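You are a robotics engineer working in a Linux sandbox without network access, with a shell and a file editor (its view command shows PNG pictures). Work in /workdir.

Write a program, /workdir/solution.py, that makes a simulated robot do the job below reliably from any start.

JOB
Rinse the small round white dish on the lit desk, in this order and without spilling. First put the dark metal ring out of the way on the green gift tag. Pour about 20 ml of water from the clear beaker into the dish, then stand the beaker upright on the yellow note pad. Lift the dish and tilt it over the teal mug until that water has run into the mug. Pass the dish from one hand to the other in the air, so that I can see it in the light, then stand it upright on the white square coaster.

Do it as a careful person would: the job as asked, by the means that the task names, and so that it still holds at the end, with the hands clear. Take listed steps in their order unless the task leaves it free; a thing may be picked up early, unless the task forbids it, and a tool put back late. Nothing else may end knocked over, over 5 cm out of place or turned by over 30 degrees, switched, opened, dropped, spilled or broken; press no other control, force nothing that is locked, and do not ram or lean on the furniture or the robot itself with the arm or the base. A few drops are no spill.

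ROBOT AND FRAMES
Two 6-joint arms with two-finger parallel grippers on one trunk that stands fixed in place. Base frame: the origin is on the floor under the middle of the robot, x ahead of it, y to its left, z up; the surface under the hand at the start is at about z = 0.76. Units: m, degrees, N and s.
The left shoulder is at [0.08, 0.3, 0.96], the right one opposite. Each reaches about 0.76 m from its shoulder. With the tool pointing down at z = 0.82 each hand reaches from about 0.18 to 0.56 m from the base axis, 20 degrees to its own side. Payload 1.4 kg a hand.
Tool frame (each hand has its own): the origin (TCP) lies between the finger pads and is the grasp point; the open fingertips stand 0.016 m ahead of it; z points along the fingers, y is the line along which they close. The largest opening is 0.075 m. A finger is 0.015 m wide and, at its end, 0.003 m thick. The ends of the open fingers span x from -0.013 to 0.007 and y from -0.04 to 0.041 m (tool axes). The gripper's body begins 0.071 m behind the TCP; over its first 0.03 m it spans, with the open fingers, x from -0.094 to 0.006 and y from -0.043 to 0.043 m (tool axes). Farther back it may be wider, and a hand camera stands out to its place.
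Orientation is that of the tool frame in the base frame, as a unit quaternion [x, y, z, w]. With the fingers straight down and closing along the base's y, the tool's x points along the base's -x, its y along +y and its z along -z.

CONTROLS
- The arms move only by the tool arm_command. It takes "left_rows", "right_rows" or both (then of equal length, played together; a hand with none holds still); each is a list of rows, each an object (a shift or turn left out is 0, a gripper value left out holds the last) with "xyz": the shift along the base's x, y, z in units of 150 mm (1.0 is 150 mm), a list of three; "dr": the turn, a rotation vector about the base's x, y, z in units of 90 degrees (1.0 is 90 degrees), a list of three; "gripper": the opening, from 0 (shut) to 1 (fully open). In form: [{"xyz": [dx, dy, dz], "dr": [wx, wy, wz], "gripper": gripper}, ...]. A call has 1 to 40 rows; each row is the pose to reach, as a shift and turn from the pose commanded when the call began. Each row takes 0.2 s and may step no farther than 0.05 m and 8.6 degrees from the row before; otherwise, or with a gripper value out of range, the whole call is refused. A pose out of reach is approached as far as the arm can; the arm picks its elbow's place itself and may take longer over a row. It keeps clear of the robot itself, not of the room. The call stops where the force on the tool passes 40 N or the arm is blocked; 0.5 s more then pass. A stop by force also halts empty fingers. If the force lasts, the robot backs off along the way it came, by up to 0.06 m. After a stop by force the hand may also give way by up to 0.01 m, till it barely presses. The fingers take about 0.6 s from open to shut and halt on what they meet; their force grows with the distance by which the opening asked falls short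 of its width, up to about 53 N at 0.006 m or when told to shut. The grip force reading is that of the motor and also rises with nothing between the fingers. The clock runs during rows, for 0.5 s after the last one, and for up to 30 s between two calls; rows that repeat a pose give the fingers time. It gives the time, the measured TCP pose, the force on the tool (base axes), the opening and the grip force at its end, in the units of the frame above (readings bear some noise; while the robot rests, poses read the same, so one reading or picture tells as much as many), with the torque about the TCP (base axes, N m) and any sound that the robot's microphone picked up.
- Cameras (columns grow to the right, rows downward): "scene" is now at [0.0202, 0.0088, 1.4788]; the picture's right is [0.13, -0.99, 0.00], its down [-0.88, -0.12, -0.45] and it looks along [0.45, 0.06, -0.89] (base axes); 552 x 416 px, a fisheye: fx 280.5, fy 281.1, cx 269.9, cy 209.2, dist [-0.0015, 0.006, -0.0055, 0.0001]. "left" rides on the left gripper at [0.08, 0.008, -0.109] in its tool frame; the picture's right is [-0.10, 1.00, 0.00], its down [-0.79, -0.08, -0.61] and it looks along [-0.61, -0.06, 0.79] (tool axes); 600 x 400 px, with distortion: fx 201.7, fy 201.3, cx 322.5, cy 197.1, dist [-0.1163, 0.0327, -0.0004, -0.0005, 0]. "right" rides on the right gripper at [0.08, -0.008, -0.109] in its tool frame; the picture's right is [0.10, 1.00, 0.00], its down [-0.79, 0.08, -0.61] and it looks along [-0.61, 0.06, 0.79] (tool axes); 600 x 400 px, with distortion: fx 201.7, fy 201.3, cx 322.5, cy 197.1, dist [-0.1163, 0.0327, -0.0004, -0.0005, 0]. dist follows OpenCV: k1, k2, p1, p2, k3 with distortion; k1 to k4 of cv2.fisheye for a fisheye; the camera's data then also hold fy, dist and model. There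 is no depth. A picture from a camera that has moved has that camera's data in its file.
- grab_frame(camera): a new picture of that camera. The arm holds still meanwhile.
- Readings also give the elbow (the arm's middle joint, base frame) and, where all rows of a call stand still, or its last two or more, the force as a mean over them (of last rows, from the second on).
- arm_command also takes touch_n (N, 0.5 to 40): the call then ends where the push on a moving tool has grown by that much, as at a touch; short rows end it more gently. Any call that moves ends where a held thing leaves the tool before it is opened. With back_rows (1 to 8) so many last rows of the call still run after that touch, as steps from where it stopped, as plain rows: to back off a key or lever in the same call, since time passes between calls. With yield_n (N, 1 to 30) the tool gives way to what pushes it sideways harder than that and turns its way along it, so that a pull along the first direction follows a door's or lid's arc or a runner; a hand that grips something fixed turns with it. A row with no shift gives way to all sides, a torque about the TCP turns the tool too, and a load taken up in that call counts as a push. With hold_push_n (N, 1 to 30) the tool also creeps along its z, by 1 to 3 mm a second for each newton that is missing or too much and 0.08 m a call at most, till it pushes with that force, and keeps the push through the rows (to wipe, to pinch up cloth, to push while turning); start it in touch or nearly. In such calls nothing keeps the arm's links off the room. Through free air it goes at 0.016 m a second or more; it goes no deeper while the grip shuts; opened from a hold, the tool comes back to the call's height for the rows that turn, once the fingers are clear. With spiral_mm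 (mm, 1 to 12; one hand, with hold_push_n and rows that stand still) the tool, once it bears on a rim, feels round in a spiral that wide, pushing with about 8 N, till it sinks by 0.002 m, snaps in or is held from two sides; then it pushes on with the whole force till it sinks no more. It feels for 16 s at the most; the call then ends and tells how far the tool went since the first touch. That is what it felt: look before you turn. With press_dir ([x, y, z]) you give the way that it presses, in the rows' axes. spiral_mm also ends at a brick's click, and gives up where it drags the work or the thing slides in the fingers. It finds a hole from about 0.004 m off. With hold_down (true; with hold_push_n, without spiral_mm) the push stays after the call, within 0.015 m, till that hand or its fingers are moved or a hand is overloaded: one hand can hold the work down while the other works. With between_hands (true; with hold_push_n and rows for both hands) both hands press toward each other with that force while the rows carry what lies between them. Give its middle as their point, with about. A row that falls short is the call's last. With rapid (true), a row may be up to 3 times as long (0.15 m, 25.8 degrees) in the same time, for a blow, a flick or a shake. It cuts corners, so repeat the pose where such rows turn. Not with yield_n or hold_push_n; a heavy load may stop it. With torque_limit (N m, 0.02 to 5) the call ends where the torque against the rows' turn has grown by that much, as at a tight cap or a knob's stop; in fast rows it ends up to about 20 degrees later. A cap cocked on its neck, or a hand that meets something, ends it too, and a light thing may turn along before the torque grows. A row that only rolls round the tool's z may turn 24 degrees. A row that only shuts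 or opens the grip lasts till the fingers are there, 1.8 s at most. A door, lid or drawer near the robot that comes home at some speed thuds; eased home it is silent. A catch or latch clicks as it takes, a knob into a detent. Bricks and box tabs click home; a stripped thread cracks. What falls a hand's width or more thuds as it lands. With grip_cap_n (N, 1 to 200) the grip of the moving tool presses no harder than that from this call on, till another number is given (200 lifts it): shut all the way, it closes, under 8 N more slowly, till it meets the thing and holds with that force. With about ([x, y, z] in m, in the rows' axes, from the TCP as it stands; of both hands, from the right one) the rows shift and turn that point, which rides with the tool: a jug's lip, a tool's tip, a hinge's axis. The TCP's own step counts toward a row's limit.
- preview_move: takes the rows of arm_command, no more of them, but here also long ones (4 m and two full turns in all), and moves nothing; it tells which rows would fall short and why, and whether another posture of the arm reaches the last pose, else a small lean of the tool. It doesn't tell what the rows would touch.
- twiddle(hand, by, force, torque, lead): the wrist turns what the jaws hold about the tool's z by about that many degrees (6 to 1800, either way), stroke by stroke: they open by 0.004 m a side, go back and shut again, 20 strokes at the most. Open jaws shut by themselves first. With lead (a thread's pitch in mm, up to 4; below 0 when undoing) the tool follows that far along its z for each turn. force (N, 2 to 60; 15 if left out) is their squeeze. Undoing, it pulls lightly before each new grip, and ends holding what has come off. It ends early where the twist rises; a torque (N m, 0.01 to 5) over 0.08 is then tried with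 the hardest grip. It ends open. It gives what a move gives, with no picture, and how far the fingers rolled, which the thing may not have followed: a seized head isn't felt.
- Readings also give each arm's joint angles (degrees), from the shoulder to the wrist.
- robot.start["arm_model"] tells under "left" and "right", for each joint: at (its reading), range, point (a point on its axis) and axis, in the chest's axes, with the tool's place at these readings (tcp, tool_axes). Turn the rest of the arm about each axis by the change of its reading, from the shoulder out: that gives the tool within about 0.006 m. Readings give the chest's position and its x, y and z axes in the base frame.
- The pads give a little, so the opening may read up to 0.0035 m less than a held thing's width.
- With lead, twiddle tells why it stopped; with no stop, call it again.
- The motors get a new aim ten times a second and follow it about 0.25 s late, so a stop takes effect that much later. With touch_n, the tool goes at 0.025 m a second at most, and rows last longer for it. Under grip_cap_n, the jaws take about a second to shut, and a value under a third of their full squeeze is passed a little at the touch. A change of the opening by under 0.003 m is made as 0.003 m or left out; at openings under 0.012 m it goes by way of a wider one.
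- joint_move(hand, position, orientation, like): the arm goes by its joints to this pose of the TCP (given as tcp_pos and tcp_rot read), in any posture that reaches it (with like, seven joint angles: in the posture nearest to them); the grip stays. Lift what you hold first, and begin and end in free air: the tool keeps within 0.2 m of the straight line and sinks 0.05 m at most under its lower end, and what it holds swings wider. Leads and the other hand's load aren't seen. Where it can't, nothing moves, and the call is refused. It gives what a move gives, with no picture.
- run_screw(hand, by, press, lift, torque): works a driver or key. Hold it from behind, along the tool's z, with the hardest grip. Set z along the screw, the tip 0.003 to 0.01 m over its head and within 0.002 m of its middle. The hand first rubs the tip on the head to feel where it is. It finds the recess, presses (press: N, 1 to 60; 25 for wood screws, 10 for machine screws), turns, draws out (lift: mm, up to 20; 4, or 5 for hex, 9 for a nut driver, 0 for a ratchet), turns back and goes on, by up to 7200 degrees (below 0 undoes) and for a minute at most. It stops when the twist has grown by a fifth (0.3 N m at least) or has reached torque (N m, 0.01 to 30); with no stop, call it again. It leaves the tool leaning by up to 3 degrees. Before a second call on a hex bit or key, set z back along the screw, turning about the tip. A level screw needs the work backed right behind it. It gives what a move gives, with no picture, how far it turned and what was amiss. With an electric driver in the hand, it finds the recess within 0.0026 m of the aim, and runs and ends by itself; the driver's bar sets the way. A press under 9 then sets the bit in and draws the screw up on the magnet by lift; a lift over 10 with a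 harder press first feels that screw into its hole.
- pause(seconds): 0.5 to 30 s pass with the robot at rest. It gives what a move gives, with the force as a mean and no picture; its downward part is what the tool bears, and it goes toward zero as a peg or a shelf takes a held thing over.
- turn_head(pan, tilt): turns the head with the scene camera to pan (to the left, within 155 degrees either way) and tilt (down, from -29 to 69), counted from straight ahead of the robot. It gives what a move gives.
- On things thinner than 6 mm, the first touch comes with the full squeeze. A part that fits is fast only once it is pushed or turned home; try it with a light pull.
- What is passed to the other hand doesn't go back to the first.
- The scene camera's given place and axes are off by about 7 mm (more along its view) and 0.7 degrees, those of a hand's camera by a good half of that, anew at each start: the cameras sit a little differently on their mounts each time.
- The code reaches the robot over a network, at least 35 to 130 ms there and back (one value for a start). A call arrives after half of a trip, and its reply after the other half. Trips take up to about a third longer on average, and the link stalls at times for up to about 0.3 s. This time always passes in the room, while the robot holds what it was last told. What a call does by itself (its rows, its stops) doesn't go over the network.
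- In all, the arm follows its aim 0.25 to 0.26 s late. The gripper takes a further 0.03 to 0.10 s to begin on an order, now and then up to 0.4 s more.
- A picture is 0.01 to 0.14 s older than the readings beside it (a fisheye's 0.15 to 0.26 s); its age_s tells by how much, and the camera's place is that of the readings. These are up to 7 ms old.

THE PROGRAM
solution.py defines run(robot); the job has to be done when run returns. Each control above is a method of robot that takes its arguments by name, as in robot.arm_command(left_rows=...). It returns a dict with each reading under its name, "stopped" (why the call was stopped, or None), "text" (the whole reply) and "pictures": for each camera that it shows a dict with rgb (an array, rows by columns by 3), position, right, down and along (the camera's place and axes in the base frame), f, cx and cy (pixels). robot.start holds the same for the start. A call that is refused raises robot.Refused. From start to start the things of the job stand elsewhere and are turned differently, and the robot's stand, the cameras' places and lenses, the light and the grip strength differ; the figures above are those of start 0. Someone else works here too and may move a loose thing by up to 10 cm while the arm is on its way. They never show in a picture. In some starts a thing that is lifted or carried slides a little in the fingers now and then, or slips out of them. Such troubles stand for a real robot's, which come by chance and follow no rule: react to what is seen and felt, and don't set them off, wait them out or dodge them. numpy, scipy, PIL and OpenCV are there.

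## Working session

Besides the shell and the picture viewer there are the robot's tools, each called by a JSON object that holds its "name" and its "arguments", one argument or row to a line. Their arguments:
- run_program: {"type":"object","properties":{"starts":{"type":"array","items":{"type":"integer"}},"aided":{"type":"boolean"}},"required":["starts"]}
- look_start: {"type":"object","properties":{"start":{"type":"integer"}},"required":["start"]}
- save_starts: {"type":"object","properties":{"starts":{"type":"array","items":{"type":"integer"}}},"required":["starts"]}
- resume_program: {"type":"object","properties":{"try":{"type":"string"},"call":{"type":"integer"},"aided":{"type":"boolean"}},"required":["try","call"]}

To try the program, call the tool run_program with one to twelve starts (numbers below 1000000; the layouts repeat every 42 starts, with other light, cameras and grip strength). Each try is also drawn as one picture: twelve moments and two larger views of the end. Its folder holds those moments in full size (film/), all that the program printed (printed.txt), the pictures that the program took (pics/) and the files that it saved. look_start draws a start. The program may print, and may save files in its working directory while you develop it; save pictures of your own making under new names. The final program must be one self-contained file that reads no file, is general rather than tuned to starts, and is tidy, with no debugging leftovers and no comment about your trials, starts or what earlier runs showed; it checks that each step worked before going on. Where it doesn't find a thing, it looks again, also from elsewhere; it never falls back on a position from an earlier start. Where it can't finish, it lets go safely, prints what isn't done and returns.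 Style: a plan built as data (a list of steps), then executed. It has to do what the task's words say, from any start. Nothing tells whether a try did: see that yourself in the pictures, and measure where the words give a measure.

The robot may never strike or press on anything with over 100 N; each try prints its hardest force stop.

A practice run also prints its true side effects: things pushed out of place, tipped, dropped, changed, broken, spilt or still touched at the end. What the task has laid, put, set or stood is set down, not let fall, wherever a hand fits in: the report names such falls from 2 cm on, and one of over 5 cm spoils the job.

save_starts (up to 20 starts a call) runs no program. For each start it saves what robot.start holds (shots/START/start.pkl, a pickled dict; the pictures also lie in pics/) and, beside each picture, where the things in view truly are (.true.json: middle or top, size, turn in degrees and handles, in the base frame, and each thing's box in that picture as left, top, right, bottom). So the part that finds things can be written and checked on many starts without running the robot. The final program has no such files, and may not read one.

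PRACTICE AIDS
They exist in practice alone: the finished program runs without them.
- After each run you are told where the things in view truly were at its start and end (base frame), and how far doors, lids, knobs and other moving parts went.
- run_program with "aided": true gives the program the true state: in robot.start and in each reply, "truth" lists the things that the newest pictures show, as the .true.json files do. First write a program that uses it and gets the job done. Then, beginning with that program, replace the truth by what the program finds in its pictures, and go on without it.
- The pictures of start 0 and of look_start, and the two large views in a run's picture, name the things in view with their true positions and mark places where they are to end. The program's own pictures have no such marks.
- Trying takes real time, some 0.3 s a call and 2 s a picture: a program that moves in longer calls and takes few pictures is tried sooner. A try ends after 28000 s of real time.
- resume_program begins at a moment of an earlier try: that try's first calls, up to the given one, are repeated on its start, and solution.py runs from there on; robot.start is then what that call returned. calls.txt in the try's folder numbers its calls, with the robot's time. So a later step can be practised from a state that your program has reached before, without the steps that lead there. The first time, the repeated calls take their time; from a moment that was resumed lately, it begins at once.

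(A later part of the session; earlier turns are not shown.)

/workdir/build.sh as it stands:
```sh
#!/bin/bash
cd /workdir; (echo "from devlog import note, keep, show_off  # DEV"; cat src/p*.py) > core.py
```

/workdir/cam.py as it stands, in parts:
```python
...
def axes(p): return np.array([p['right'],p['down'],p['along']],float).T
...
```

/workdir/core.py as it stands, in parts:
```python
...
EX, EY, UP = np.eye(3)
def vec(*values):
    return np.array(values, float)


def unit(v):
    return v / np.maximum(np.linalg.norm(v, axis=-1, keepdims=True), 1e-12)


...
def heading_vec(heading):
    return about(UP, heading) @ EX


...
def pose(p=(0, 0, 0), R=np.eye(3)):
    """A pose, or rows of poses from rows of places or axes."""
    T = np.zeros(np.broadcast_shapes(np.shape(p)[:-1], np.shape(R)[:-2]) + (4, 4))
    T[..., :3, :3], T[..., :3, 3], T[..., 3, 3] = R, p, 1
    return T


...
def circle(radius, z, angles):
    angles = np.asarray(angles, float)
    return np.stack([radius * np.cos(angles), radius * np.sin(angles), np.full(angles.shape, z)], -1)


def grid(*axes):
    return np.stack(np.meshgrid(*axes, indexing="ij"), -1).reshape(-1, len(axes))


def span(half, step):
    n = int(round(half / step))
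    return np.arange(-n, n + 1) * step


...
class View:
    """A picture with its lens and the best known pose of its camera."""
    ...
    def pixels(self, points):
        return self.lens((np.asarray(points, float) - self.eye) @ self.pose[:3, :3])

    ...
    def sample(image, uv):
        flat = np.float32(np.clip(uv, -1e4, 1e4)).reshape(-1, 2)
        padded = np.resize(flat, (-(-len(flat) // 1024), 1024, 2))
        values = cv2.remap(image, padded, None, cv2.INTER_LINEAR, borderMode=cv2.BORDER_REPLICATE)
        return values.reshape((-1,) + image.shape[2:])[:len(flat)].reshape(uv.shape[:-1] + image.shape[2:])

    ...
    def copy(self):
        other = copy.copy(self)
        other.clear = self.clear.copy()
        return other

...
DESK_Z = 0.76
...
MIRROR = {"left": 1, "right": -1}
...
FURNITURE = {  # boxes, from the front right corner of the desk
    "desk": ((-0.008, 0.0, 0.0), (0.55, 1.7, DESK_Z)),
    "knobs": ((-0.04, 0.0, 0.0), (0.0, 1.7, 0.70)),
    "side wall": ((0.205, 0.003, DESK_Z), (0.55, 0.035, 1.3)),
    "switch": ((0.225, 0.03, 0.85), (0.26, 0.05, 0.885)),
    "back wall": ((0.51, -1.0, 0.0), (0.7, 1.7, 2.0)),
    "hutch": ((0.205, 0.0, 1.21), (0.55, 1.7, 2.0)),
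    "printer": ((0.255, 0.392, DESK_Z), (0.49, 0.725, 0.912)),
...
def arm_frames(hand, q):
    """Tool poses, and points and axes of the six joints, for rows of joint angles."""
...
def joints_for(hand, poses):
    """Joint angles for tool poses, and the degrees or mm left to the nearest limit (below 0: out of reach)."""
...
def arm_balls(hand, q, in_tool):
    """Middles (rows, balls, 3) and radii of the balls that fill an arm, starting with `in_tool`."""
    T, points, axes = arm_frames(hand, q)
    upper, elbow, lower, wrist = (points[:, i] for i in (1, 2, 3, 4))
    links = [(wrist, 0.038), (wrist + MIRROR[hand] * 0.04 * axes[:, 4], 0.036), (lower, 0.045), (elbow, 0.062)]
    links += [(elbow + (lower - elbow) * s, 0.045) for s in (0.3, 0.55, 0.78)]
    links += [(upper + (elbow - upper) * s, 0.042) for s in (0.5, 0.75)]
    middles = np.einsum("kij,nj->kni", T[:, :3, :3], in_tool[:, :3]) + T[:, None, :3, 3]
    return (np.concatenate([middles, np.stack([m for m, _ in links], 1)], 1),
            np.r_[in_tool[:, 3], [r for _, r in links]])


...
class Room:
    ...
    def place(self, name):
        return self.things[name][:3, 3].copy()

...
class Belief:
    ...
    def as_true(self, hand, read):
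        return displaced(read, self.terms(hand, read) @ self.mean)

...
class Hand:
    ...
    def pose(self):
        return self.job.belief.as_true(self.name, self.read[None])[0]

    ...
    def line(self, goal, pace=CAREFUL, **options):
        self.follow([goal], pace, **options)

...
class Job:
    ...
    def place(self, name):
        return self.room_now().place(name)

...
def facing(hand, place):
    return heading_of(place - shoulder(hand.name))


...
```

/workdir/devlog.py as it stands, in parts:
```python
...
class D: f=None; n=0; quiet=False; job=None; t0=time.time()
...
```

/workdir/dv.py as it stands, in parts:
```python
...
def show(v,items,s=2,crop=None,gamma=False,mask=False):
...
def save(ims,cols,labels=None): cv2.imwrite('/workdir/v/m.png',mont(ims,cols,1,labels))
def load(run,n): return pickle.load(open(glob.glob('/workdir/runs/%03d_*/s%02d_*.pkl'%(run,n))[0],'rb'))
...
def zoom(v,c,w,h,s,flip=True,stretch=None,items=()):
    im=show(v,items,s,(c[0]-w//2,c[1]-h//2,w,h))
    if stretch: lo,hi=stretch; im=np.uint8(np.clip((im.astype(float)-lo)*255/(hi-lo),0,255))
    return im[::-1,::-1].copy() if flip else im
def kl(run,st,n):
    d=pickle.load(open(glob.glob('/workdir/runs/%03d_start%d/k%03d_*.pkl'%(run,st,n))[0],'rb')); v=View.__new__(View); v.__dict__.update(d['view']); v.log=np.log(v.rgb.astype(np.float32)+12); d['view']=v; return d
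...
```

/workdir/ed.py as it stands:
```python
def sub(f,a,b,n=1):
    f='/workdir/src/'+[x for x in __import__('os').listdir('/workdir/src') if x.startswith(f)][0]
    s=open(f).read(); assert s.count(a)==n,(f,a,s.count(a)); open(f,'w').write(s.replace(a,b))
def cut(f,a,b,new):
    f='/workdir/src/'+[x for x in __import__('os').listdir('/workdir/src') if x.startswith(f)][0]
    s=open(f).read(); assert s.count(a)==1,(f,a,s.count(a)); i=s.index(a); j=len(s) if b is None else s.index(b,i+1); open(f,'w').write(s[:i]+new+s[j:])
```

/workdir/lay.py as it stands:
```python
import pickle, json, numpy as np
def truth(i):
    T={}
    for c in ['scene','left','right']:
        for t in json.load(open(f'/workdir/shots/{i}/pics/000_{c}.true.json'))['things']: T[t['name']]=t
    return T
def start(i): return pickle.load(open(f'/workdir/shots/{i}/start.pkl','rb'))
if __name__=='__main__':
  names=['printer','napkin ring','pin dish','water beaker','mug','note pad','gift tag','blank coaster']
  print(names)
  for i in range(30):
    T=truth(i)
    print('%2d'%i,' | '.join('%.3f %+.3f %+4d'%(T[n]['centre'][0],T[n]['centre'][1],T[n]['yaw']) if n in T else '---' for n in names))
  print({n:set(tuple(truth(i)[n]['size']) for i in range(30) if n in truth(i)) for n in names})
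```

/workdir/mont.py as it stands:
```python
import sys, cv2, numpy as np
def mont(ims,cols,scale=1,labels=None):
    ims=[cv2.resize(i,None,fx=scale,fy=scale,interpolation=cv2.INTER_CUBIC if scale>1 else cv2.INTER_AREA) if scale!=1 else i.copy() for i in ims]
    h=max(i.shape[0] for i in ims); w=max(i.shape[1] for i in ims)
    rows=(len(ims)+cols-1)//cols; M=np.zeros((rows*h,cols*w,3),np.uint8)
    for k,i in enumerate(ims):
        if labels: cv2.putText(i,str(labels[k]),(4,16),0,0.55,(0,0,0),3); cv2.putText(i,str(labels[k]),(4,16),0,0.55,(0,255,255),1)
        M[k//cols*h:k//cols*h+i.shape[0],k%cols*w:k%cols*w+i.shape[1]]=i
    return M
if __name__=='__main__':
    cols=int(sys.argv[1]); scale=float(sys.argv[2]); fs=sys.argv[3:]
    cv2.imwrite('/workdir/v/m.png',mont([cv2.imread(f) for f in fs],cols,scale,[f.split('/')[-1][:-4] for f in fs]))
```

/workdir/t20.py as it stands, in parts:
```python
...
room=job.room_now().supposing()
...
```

View /workdir/runs/012_start8/k003_side.jpg

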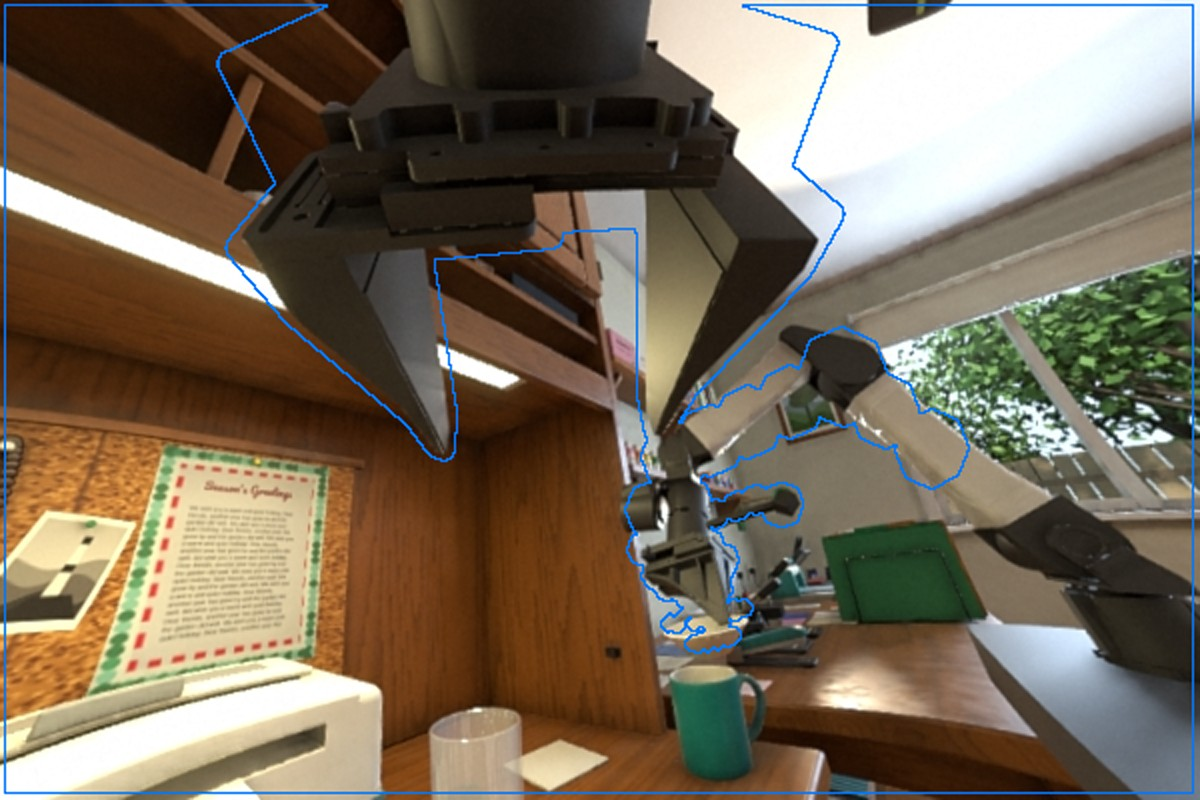

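```bash
cd /workdir && cat > t22.py <<'E'
from dv import *
import devlog; devlog.D.quiet=True
job=pickle.load(open('st8_6.pkl','rb')); c=job.room.corner
read=pose([0.3764, -0.1126, 0.9332],Rotation.from_quat([0.069, 0.947, 0.3, -0.087]).as_matrix())
true=job.belief.as_true('right',read[None])[0]; q=joints_for('right',true)[0]; T,P,A=arm_frames('right',q); P=P[0];A=A[0]
print(P-c,A)
def box(im,v,lo,hi,s,col,o):
    C=grid((lo[0],hi[0]),(lo[1],hi[1]),(lo[2],hi[2]))
    for i in range(8):
        for j in range(i):
            if (np.abs(C[i]-C[j])>1e-9).sum()==1:
                Q=C[i]+np.linspace(0,1,60)[:,None]*(C[j]-C[i]); cv2.polylines(im,[np.int32((v.pixels(Q)-o+.5)*s)],False,col,1,cv2.LINE_AA)
ims=[]
for n in (2,3):
    v=kl(12,8,n)['view']; u=v.pixels(P[3]); s=5; w,h=150,170; o=np.int32(u-[w/2,h/2]); im=show(v,[],s,(o[0],o[1],w,h),gamma=True)
    box(im,v,c+FURNITURE['side wall'][0],c+FURNITURE['side wall'][1],s,(0,255,0),o)
    px=lambda p:tuple(np.int32((v.pixels(p)-o+.5)*s))
    for a,b in zip(P[1:4],P[2:5]): cv2.line(im,px(a),px(b),(0,0,255),1)
    for k in range(0,13,2): cv2.circle(im,px(P[4]-k*.01*A[4]),3,(0,255,255),-1)
    for k in range(0,13,2): cv2.circle(im,px(P[3]-k*.01*A[4]),3,(255,0,255),-1)
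    ims.append(im if n==2 else im[::-1,::-1].copy())
save(ims,2)
E
python t22.py
```

```text
[[-0.2964 -0.0509  0.96  ]
 [-0.2769 -0.0465  0.96  ]
 [-0.1545 -0.0192  1.1923]
 [ 0.0849  0.0342  1.1337]
 [ 0.0878  0.0349  1.0598]
 [ 0.0878  0.0349  1.0598]] [[ 0.      0.      1.    ]
 [-0.2179  0.976   0.    ]
 [-0.2179  0.976   0.    ]
 [-0.2179  0.976   0.    ]
 [-0.9752 -0.2177 -0.0405]
 [-0.0982  0.5893 -0.802 ]]
```

View /workdir/v/m.png

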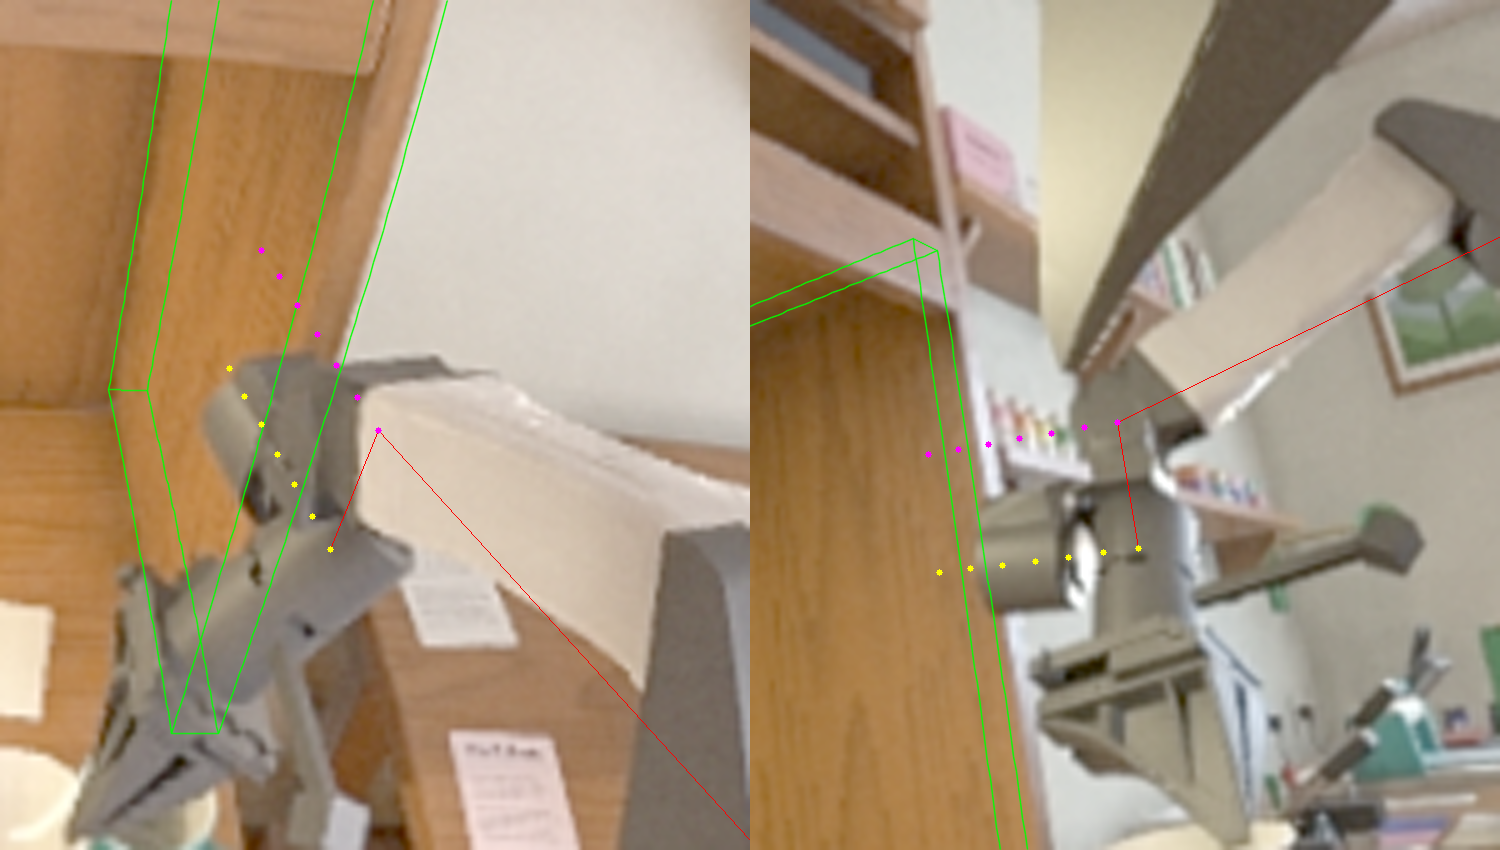

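```bash
cd /workdir && python - <<'E'
from ed import *
sub('p4','''    links = [(wrist, 0.038), (wrist + MIRROR[hand] * 0.04 * axes[:, 4], 0.036), (lower, 0.045), (elbow, 0.062)]
    links += [(elbow + (lower - elbow) * s, 0.045) for s in (0.3, 0.55, 0.78)]
''','''    knee = elbow + 0.06 * unit(np.cross(lower - elbow, axes[:, 2])) + 0.06 * (lower - elbow)
    links = [(wrist + MIRROR[hand] * out * axes[:, 4], 0.039) for out in (0, 0.04, 0.072)] + [(lower, 0.045), (elbow, 0.055)]
    links += [(knee + (lower - knee) * s, 0.042) for s in (0, 0.2, 0.4, 0.6, 0.8)]
''')
sub('p4','"side wall": ((0.205,','"side wall": ((0.195,')
sub('p4','"hutch": ((0.205, 0.0, 1.21)','"hutch": ((0.195, 0.0, 1.22)')
E
./build.sh; python -c "
from dv import *
ims=[];lab=[]
for st,n in ((8,48),(8,50),(8,52),(8,54),(8,56),(8,62),(3,59),(3,60),(8,64)):
    f=glob.glob('runs/010_start%d/k%03d_*.jpg'%(st,n))[0]; im=cv2.imread(f); ims.append(im[250:750,330:830]); lab.append(f[9:])
save(ims,3,lab)"
```

```text
(no output)
```

View /workdir/v/m.png

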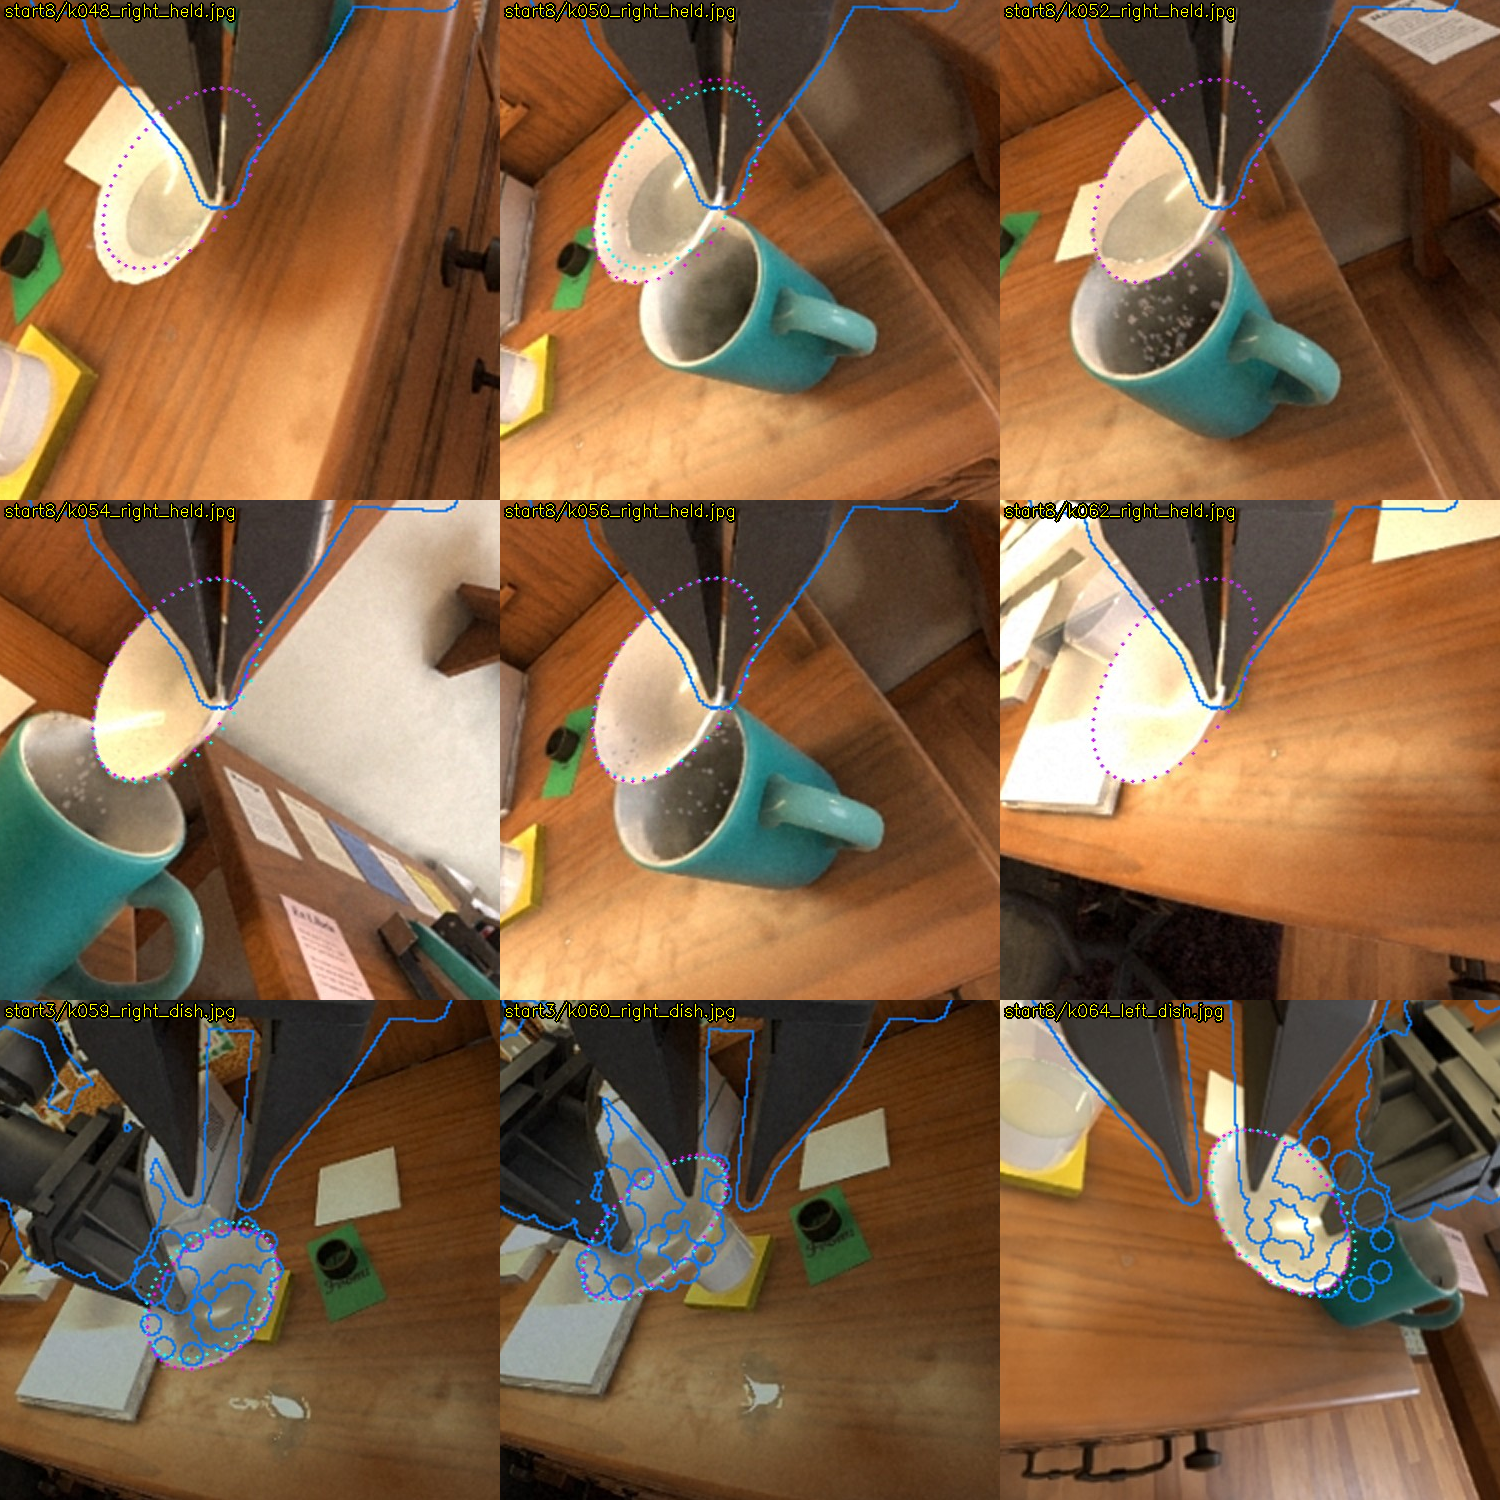

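```bash
cd /workdir && grep -E "LEVEL|PULSE|POURED|pour plan|gauge" runs/010_start3/log.txt; python -c "
from dv import *
ims=[];lab=[]
for st,n in ((3,26),(3,32),(3,34),(3,37),(3,46),(3,48),(3,59),(0,48),(8,48)):
    d=kl(10,st,n); v=d['view']; f=glob.glob('runs/010_start%d/k%03d_*.jpg'%(st,n))[0]
    job=pickle.load(open('runs/010_start%d/state_4.pkl'%st,'rb')); u=v.pixels(job.place('dish')) if 'held' not in f else View.pixels(type('V',(),dict(eye=(d['hand']['pose']@d['hand']['mount'])[:3,3],pose=d['hand']['pose']@d['hand']['mount'],lens=v.lens)),job.place('dish'))
    ims.append(zoom(v,u,160,130,3)); lab.append(f[9:])
save(ims,3,lab)"
```

```text
pour plan 0.76 -50.00000000000001 50.0
  > k027_gauge
  > k030_gauge
LEVEL 53.1 margin 0.73 ml 149.3 [array([0.0528, 0.6489]), array([0.0534, 0.3115])]
PULSE brim 60.4 excess 8.3 tilt now 54.5
  > k035_gauge
  > k038_gauge
LEVEL 45.4 margin 0.72 ml 125.1 [array([0.0452, 0.5879]), array([0.0455, 0.3525])]
POURED 24.1
```

View /workdir/v/m.png

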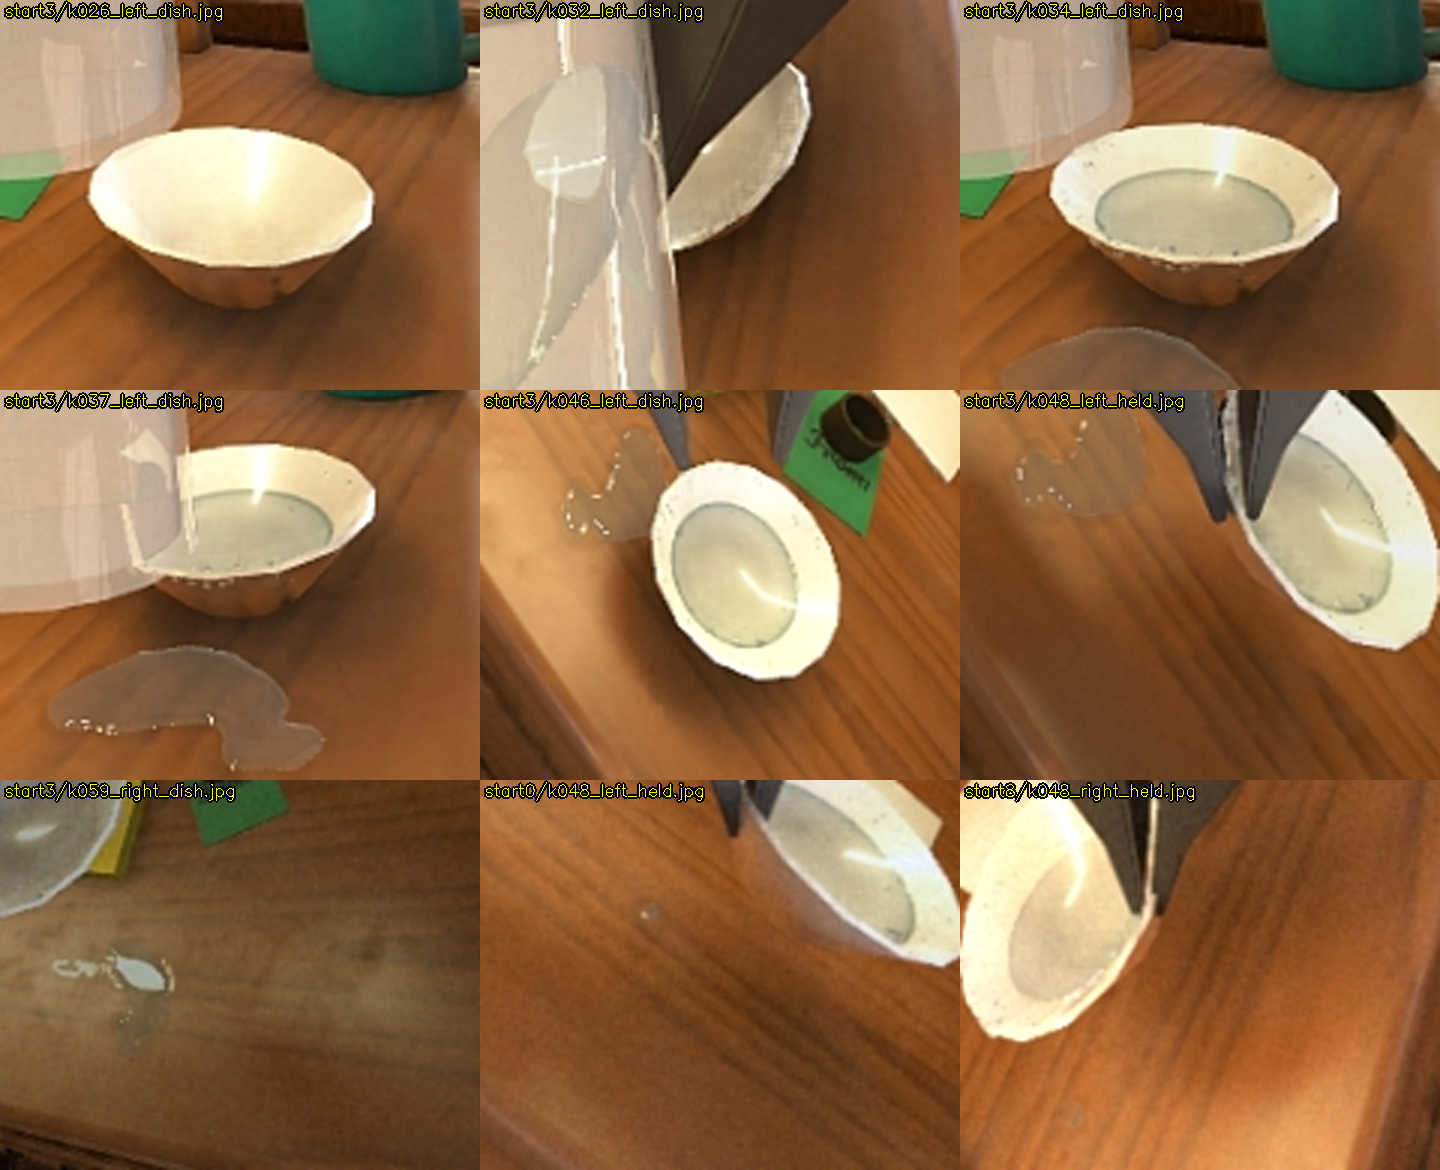

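```bash
cd /workdir && for s in 3 0 8; do echo start $s; awk '/===== 4/,/===== 5/' runs/010_start$s/log.txt | awk '/LEVEL/{n++} n>=1' | grep -E "^drive|PULSE|LEVEL|POURED|^held|^spot" | head -11 | cut -c1-200; done; python -c "
from dv import *
ims=[];lab=[]
for st,n in ((3,32),(8,32)):
    v=kl(10,st,n)['view']; ims.append(zoom(v,(330,230),340,330,2)); lab.append(str(st))
save(ims,2,lab)"
```

```text
start 3
LEVEL 53.1 margin 0.73 ml 149.3 [array([0.0528, 0.6489]), array([0.0534, 0.3115])]
drive left 103.5 to [0.4244 0.0438 0.8383] off [ 1.  -3.7 -0. ] [-1.3  0.1 -0.2] bias [ 0.03  0.04 -0.05 -0.34  0.49 -0.36] gap 0.0688
held left beaker score 0.85 moved [-0.4  0.1 -0.6] [-0.   0.3  0.1] gap 0.0688
spot left dish score 0.90 off [ 1.6 -0.6 -2. ] sd [1.8 3.7 4.1]
drive left 105.5 to [0.4245 0.0444 0.838 ] off [ 0.2 -2.8 -0.2] [-0.5  0.2 -0.2] bias [ 0.03  0.04  0.18 -0.36  0.79 -0.44] gap 0.0688
drive left 107.0 to [0.4245 0.0444 0.838 ] off [ 0. -1. -0.] [ 0.1 -0.1 -0.1] bias [ 0.03 -0.03  0.24 -0.36  0.71 -0.38] gap 0.0688
PULSE brim 60.4 excess 8.3 tilt now 54.5
drive left 109.2 to [0.4245 0.0442 0.8408] off [-0.4  0.1 -0.3] [ 0.2 -0.4  0.1] bias [ 0.03 -0.03  0.24 -0.36  0.71 -0.38] gap 0.0688
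drive left 112.4 to [0.4243 0.0282 0.8656] off [-1.5  1.7 -1. ] [ 0.6 -0.   0.3] bias [-0.13  0.08  0.1  -0.55  0.25 -0.34] gap 0.0688
drive left 114.6 to [0.4249 0.0705 0.9005] off [ 1.   1.2 -0.8] [0.6 0.1 0.4] bias [-0.16  0.01  0.31 -0.96 -0.13 -0.21] gap 0.0688
held left beaker score 0.57 moved [0. 0. 0.] [0. 0. 0.] gap 0.0688
start 0
LEVEL 45.9 margin 0.53 ml 126.7 [array([0.0456, 0.5309]), array([0.0461, 0.2184])]
drive left 106.1 to [0.4766 0.0826 0.8377] off [ 0.6 -4.4  0.1] [-1.5  0.1 -0.4] bias [ 0.03  0.26 -0.29 -0.09  0.5  -0.26] gap 0.0687
held left beaker score 0.83 moved [0. 0. 0.] [0. 0. 0.] gap 0.0687
spot left dish score 0.76 off [ 0.9 -1.  -2.3] sd [1.9 4.2 4.8]
drive left 108.0 to [0.4766 0.0827 0.8377] off [-0.  -1.9 -0.3] [-0.3  0.2 -0.4] bias [ 0.03  0.26 -0.23 -0.08  0.83 -0.18] gap 0.0687
PULSE brim 63.7 excess 8.3 tilt now 57.3
drive left 110.2 to [0.4766 0.083  0.8412] off [2.2 0.3 0.5] [ 0.5 -0.6  0. ] bias [ 0.03  0.26 -0.23 -0.08  0.83 -0.18] gap 0.0687
drive left 113.6 to [0.4758 0.0687 0.8689] off [2.  1.3 0.4] [ 0.6 -0.2  0.7] bias [-0.03  0.21  0.02 -0.36  0.23 -0.12] gap 0.0687
drive left 115.5 to [0.4783 0.1115 0.9039] off [2.  1.8 0.1] [ 0.6 -0.4  0.4] bias [-0.01  0.18  0.11 -0.39 -0.15  0.14] gap 0.0687
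held left beaker score 0.60 moved [0. 0. 0.] [0. 0. 0.] gap 0.0687
spot left dish score 1.00 off [0.1 2.  1.7] sd [0.4 1.  0.6]
start 8
LEVEL 44.2 margin 0.55 ml 121.5 [array([0.0441, 0.6387]), array([0.0443, 0.2341])]
drive left 112.7 to [0.4326 0.0339 0.8359] off [ 0.6 -2.1  0.3] [-1.3  0.1 -0.1] bias [ 0.12  0.27 -0.28 -0.09  0.6  -0.12] gap 0.0686
held left beaker score 0.82 moved [0. 0. 0.] [0. 0. 0.] gap 0.0686
spot left dish score 0.83 off [ 1.2 -0.1 -1.8] sd [1.9 3.8 4.2]
drive left 114.7 to [0.4326 0.034  0.8359] off [ 0.1 -1.9  0.3] [-0.7  0.1 -0.1] bias [ 0.12  0.38 -0.31  0.1   0.92 -0.22] gap 0.0686
PULSE brim 64.4 excess 8.3 tilt now 57.7
drive left 117.0 to [0.4326 0.0343 0.8396] off [ 1.5 -1.4  0.4] [ 0.5 -0.4 -0.1] bias [ 0.12  0.38 -0.31  0.1   0.92 -0.22] gap 0.0686
drive left 120.4 to [0.4324 0.0193 0.8683] off [ 0.8  0.5 -1.5] [ 0.7 -0.3  0.3] bias [-0.03  0.17 -0.22  0.09  0.36 -0.05] gap 0.0686
drive left 122.7 to [0.4331 0.0621 0.9035] off [ 1.9  0.7 -0. ] [0.4 0.1 0.4] bias [-0.02  0.04  0.14 -0.33  0.07 -0.01] gap 0.0686
held left beaker score 0.69 moved [0. 0. 0.] [0. 0. 0.] gap 0.0686
spot left dish score 0.99 off [0.7 1.3 0.9] sd [0.4 0.8 0.5]
```

View /workdir/v/m.png

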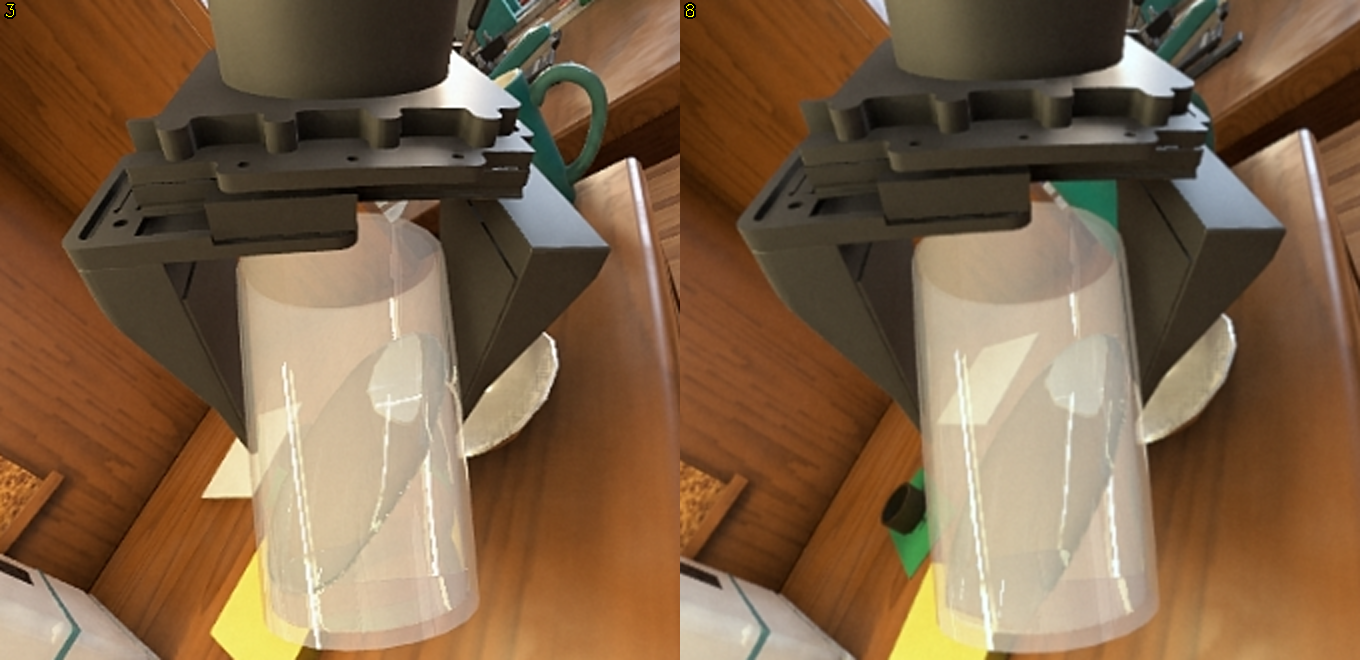

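```bash
cd /workdir && cat >> dv.py <<'E'
def topdown(v,centre,heading,z=DESK_Z,half=.13,res=.0005,gain=1):
    a=span(half,res); P=grid(a,a); h=heading_vec(heading); l=np.cross(UP,h)
    W=vec(*centre[:2],z)+P[:,1:2]*h-P[:,:1]*l
    im=v.sample(v.rgb,v.pixels(W)).reshape(len(a),len(a),3)[:,:,::-1].copy(); im=np.uint8(np.clip(im*float(gain),0,255)); n=len(a)//2
    for k in range(-12,13): cv2.line(im,(n+int(k*.01/res),n-3-3*(k%5==0)),(n+int(k*.01/res),n+3+3*(k%5==0)),(255,0,0),1)
    return im
E
cat > t23.py <<'E'
from dv import *
ims=[]
for st in (3,0,8):
    job=pickle.load(open('runs/010_start%d/state_4.pkl'%st,'rb')); D=job.place('dish'); hd=facing(job.left,D)-50
    for n in (37,46): ims.append(topdown(kl(10,st,n)['view'],D,hd,gain=1.2))
save(ims[::2]+ims[1::2],3)
E
python t23.py; grep -h -E "PULSE|POURED|LEVEL" runs/00[6-9]*/log.txt | head -30; sed -n 10,40p runs/009_start2/solution.py
```

```text
    L.line(shifted(L.pose,.02*UP),SLOW); L.look(); keep('held',L.view,[(name,L.held)],L); L.spot('dish')
    D=job.place('dish'); hd=facing(L,D)-90; spin=50
    P=lambda t: pouring(D+.008*heading_vec(hd),hd,spin-heading_of(g[:3,2]),np.asarray(t,float),-.003)@g
    L.go(P(0),CAREFUL,level=True); L.follow(P(np.arange(5,41,5)),CAREFUL)
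    room=job.room_now()
    tries=grid(span(60,10),[45,55,65,75],[.2,.24,.28],[0],[35,40,50,60]); hs=facing(R,D)+tries[:,0]; A=tool_axes(hs,tries[:,1],0); sight=tool_axes(hs+0,tries[:,4])[:,:,2]
    poses=pose(D+.01*UP-sight*tries[:,2:3]-A@R.mount[:3,3],A); c=strain(R,room,poses,.075)*3+abs(tries[:,4]-55)/20+tries[:,2]*10+abs(tries[:,1]-tries[:,4]-10)/20+abs(tries[:,0]-10)/60
    k=c.argmin(); note('observer',tries[k],c[k]); R.go(poses[k],gap=.075); R.look(); R.spot('dish')
    def pics():
        L.look(); tilt=angle_between(L.held[:3,2],UP); note('TILT',tilt)
        keep('pour',L.view,[],L,tilt); R.look(); keep('watch',R.view,[],R,tilt)
    L.follow(P([56]),SLOW); L.settle(P(56)); pics()
    L.drive(P([63,70,70,70,63,56,50]),learn=0); pics(); pics()
    job.call('pause',seconds=2); pics()
    L.follow(P(np.arange(45,-1,-5)),CAREFUL); pics()
    job.survey()
def run(robot):
    job=begin(robot,'/workdir/runs/006_start2/state_take_beaker.pkl')
    play(job,[(exp,)])
```

View /workdir/v/m.png

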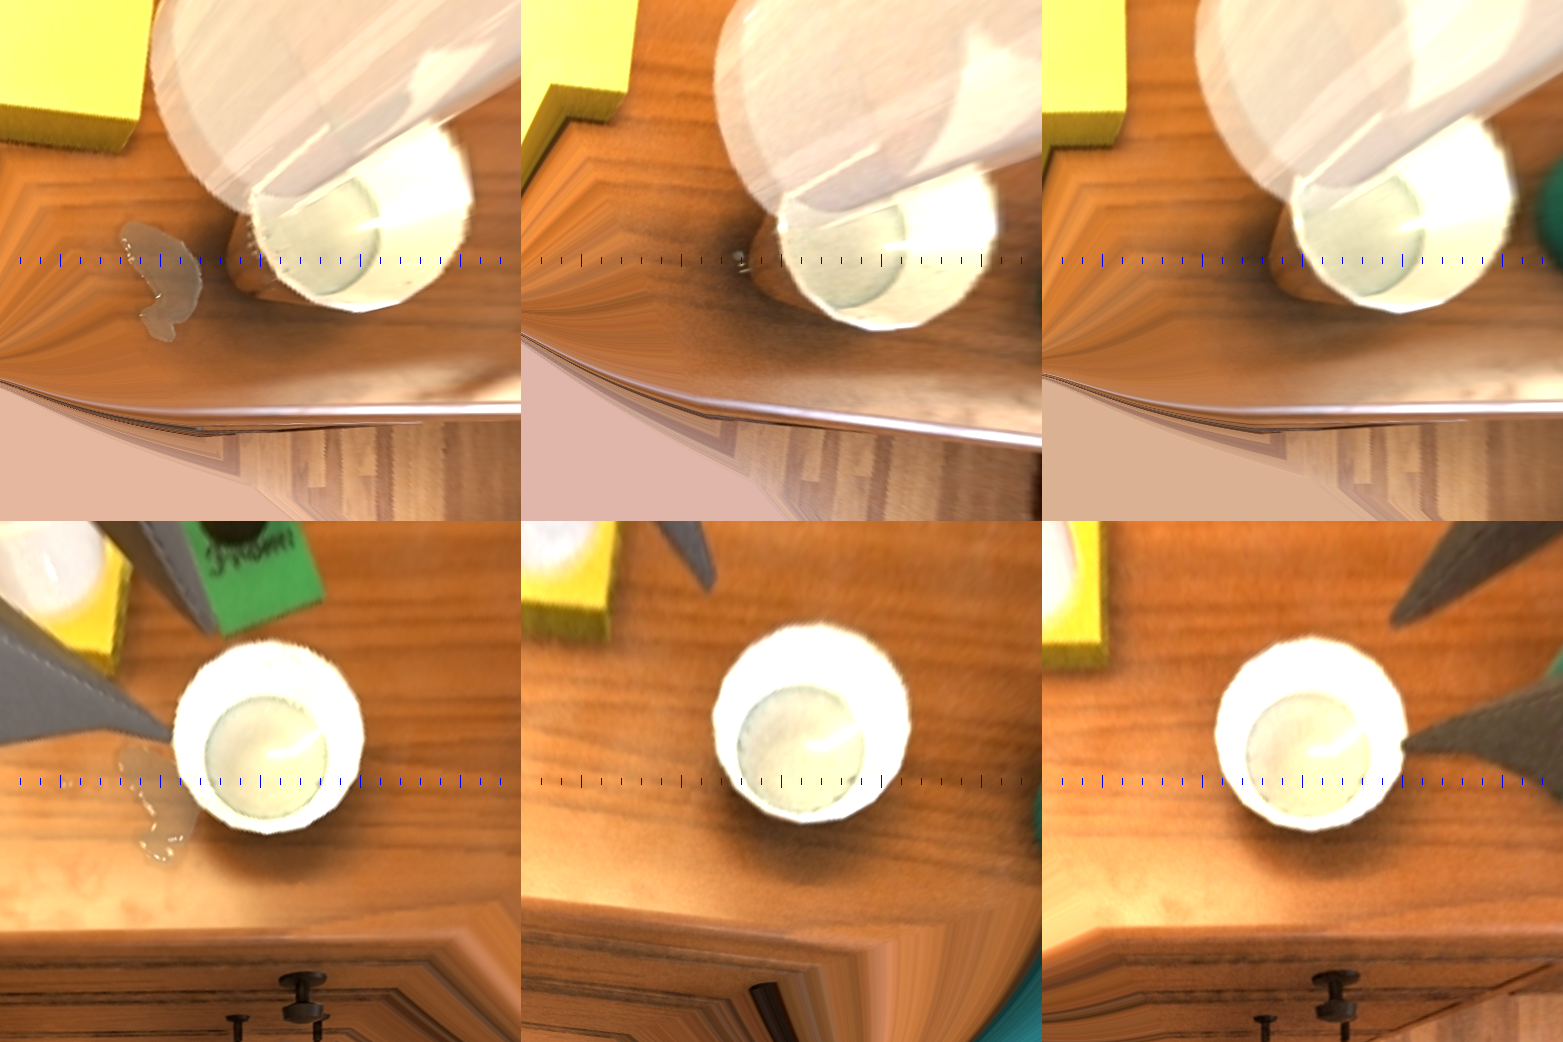

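```bash
cd /workdir && ls runs/00[789]_start2 | grep -E "watch.*jpg|runs" | tr '\n' ' '; grep -h TILT runs/007*/log.txt | tr '\n' ' '; echo;  grep -h TILT runs/008*/log.txt | tr '\n' ' '; echo; grep -h TILT runs/009*/log.txt | tr '\n' ' '; tail -8 runs/008_start2/solution.py; python -c "
from dv import *
ims=[];lab=[]
for r in (8,9):
  for f in sorted(glob.glob('runs/%03d_start2/k*watch.pkl'%r))[-6:]:
    d=kl(r,2,int(f.split('/k')[1][:3])); v=d['view']; ims.append(zoom(v,v.pixels(d['hand']['things']['dish'][:3,3]+.02*UP),130,110,3)); lab.append('%d %.1f'%(r,d['extra']))
save(ims,4,lab)"
```

```text
runs/007_start2: k005_watch.jpg k007_watch.jpg k009_watch.jpg k011_watch.jpg k013_watch.jpg k015_watch.jpg k017_watch.jpg k019_watch.jpg k021_watch.jpg k023_watch.jpg k024_watch.jpg runs/008_start2: k005_watch.jpg k007_watch.jpg k009_watch.jpg k011_watch.jpg k013_watch.jpg k015_watch.jpg k017_watch.jpg k019_watch.jpg k021_watch.jpg k023_watch.jpg k024_watch.jpg runs/009_start2: k005_watch.jpg k007_watch.jpg k009_watch.jpg k011_watch.jpg k013_watch.jpg TILT 50 49.88906095963544 TILT 56 55.61108607700143 TILT 60 60.01986198900792 TILT 62 62.21484745794269 TILT 64 63.953190724646966 TILT 66 65.87365978611156 TILT 68 68.30271018561976 TILT 70 69.87055533327045 TILT 72 71.84859780165404 TILT 74 73.98818421253736 
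TILT 56 55.56634215714221 TILT 60 59.74541295695832 TILT 61 60.88265399383385 TILT 62 62.28376877324099 TILT 63 62.80391309480505 TILT 64 63.943435378608996 TILT 65 64.73806603242647 TILT 65 65.41611567336774 TILT 65 65.14182867322586 TILT 65 64.97232901990189 
TILT 55.519435302711976 TILT 50.141412339628296 TILT 50.16802570304088 TILT 50.19458387534012 TILT 1.003113852850434     for t in [56,60,61,62,63,64,65,65,65,65]:
        L.follow(P([t]),(.004,.7)); L.look(); tilt=angle_between(L.held[:3,2],UP); note('TILT',t,tilt)
        keep('pour',L.view,[],L,tilt); R.look(); keep('watch',R.view,[],R,tilt)
    L.follow(P(np.arange(60,-1,-5)),CAREFUL); R.look(); keep('watch',R.view,[],R); L.look(); keep('held',L.view,[(name,L.held)],L)
    job.survey(); R.go(parked('right'))
def run(robot):
    job=begin(robot,'/workdir/runs/006_start2/state_take_beaker.pkl')
    play(job,[(exp,)])Traceback (most recent call last):
  File "<string>", line 6, in <module>
    d=kl(r,2,int(f.split('/k')[1][:3])); v=d['view']; ims.append(zoom(v,v.pixels(d['hand']['things']['dish'][:3,3]+.02*UP),130,110,3)); lab.append('%d %.1f'%(r,d['extra']))
                                                                                                                                                   ~~~~~~~~~^~~~~~~~~~~~~~~
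TypeError: must be real number, not NoneType
```

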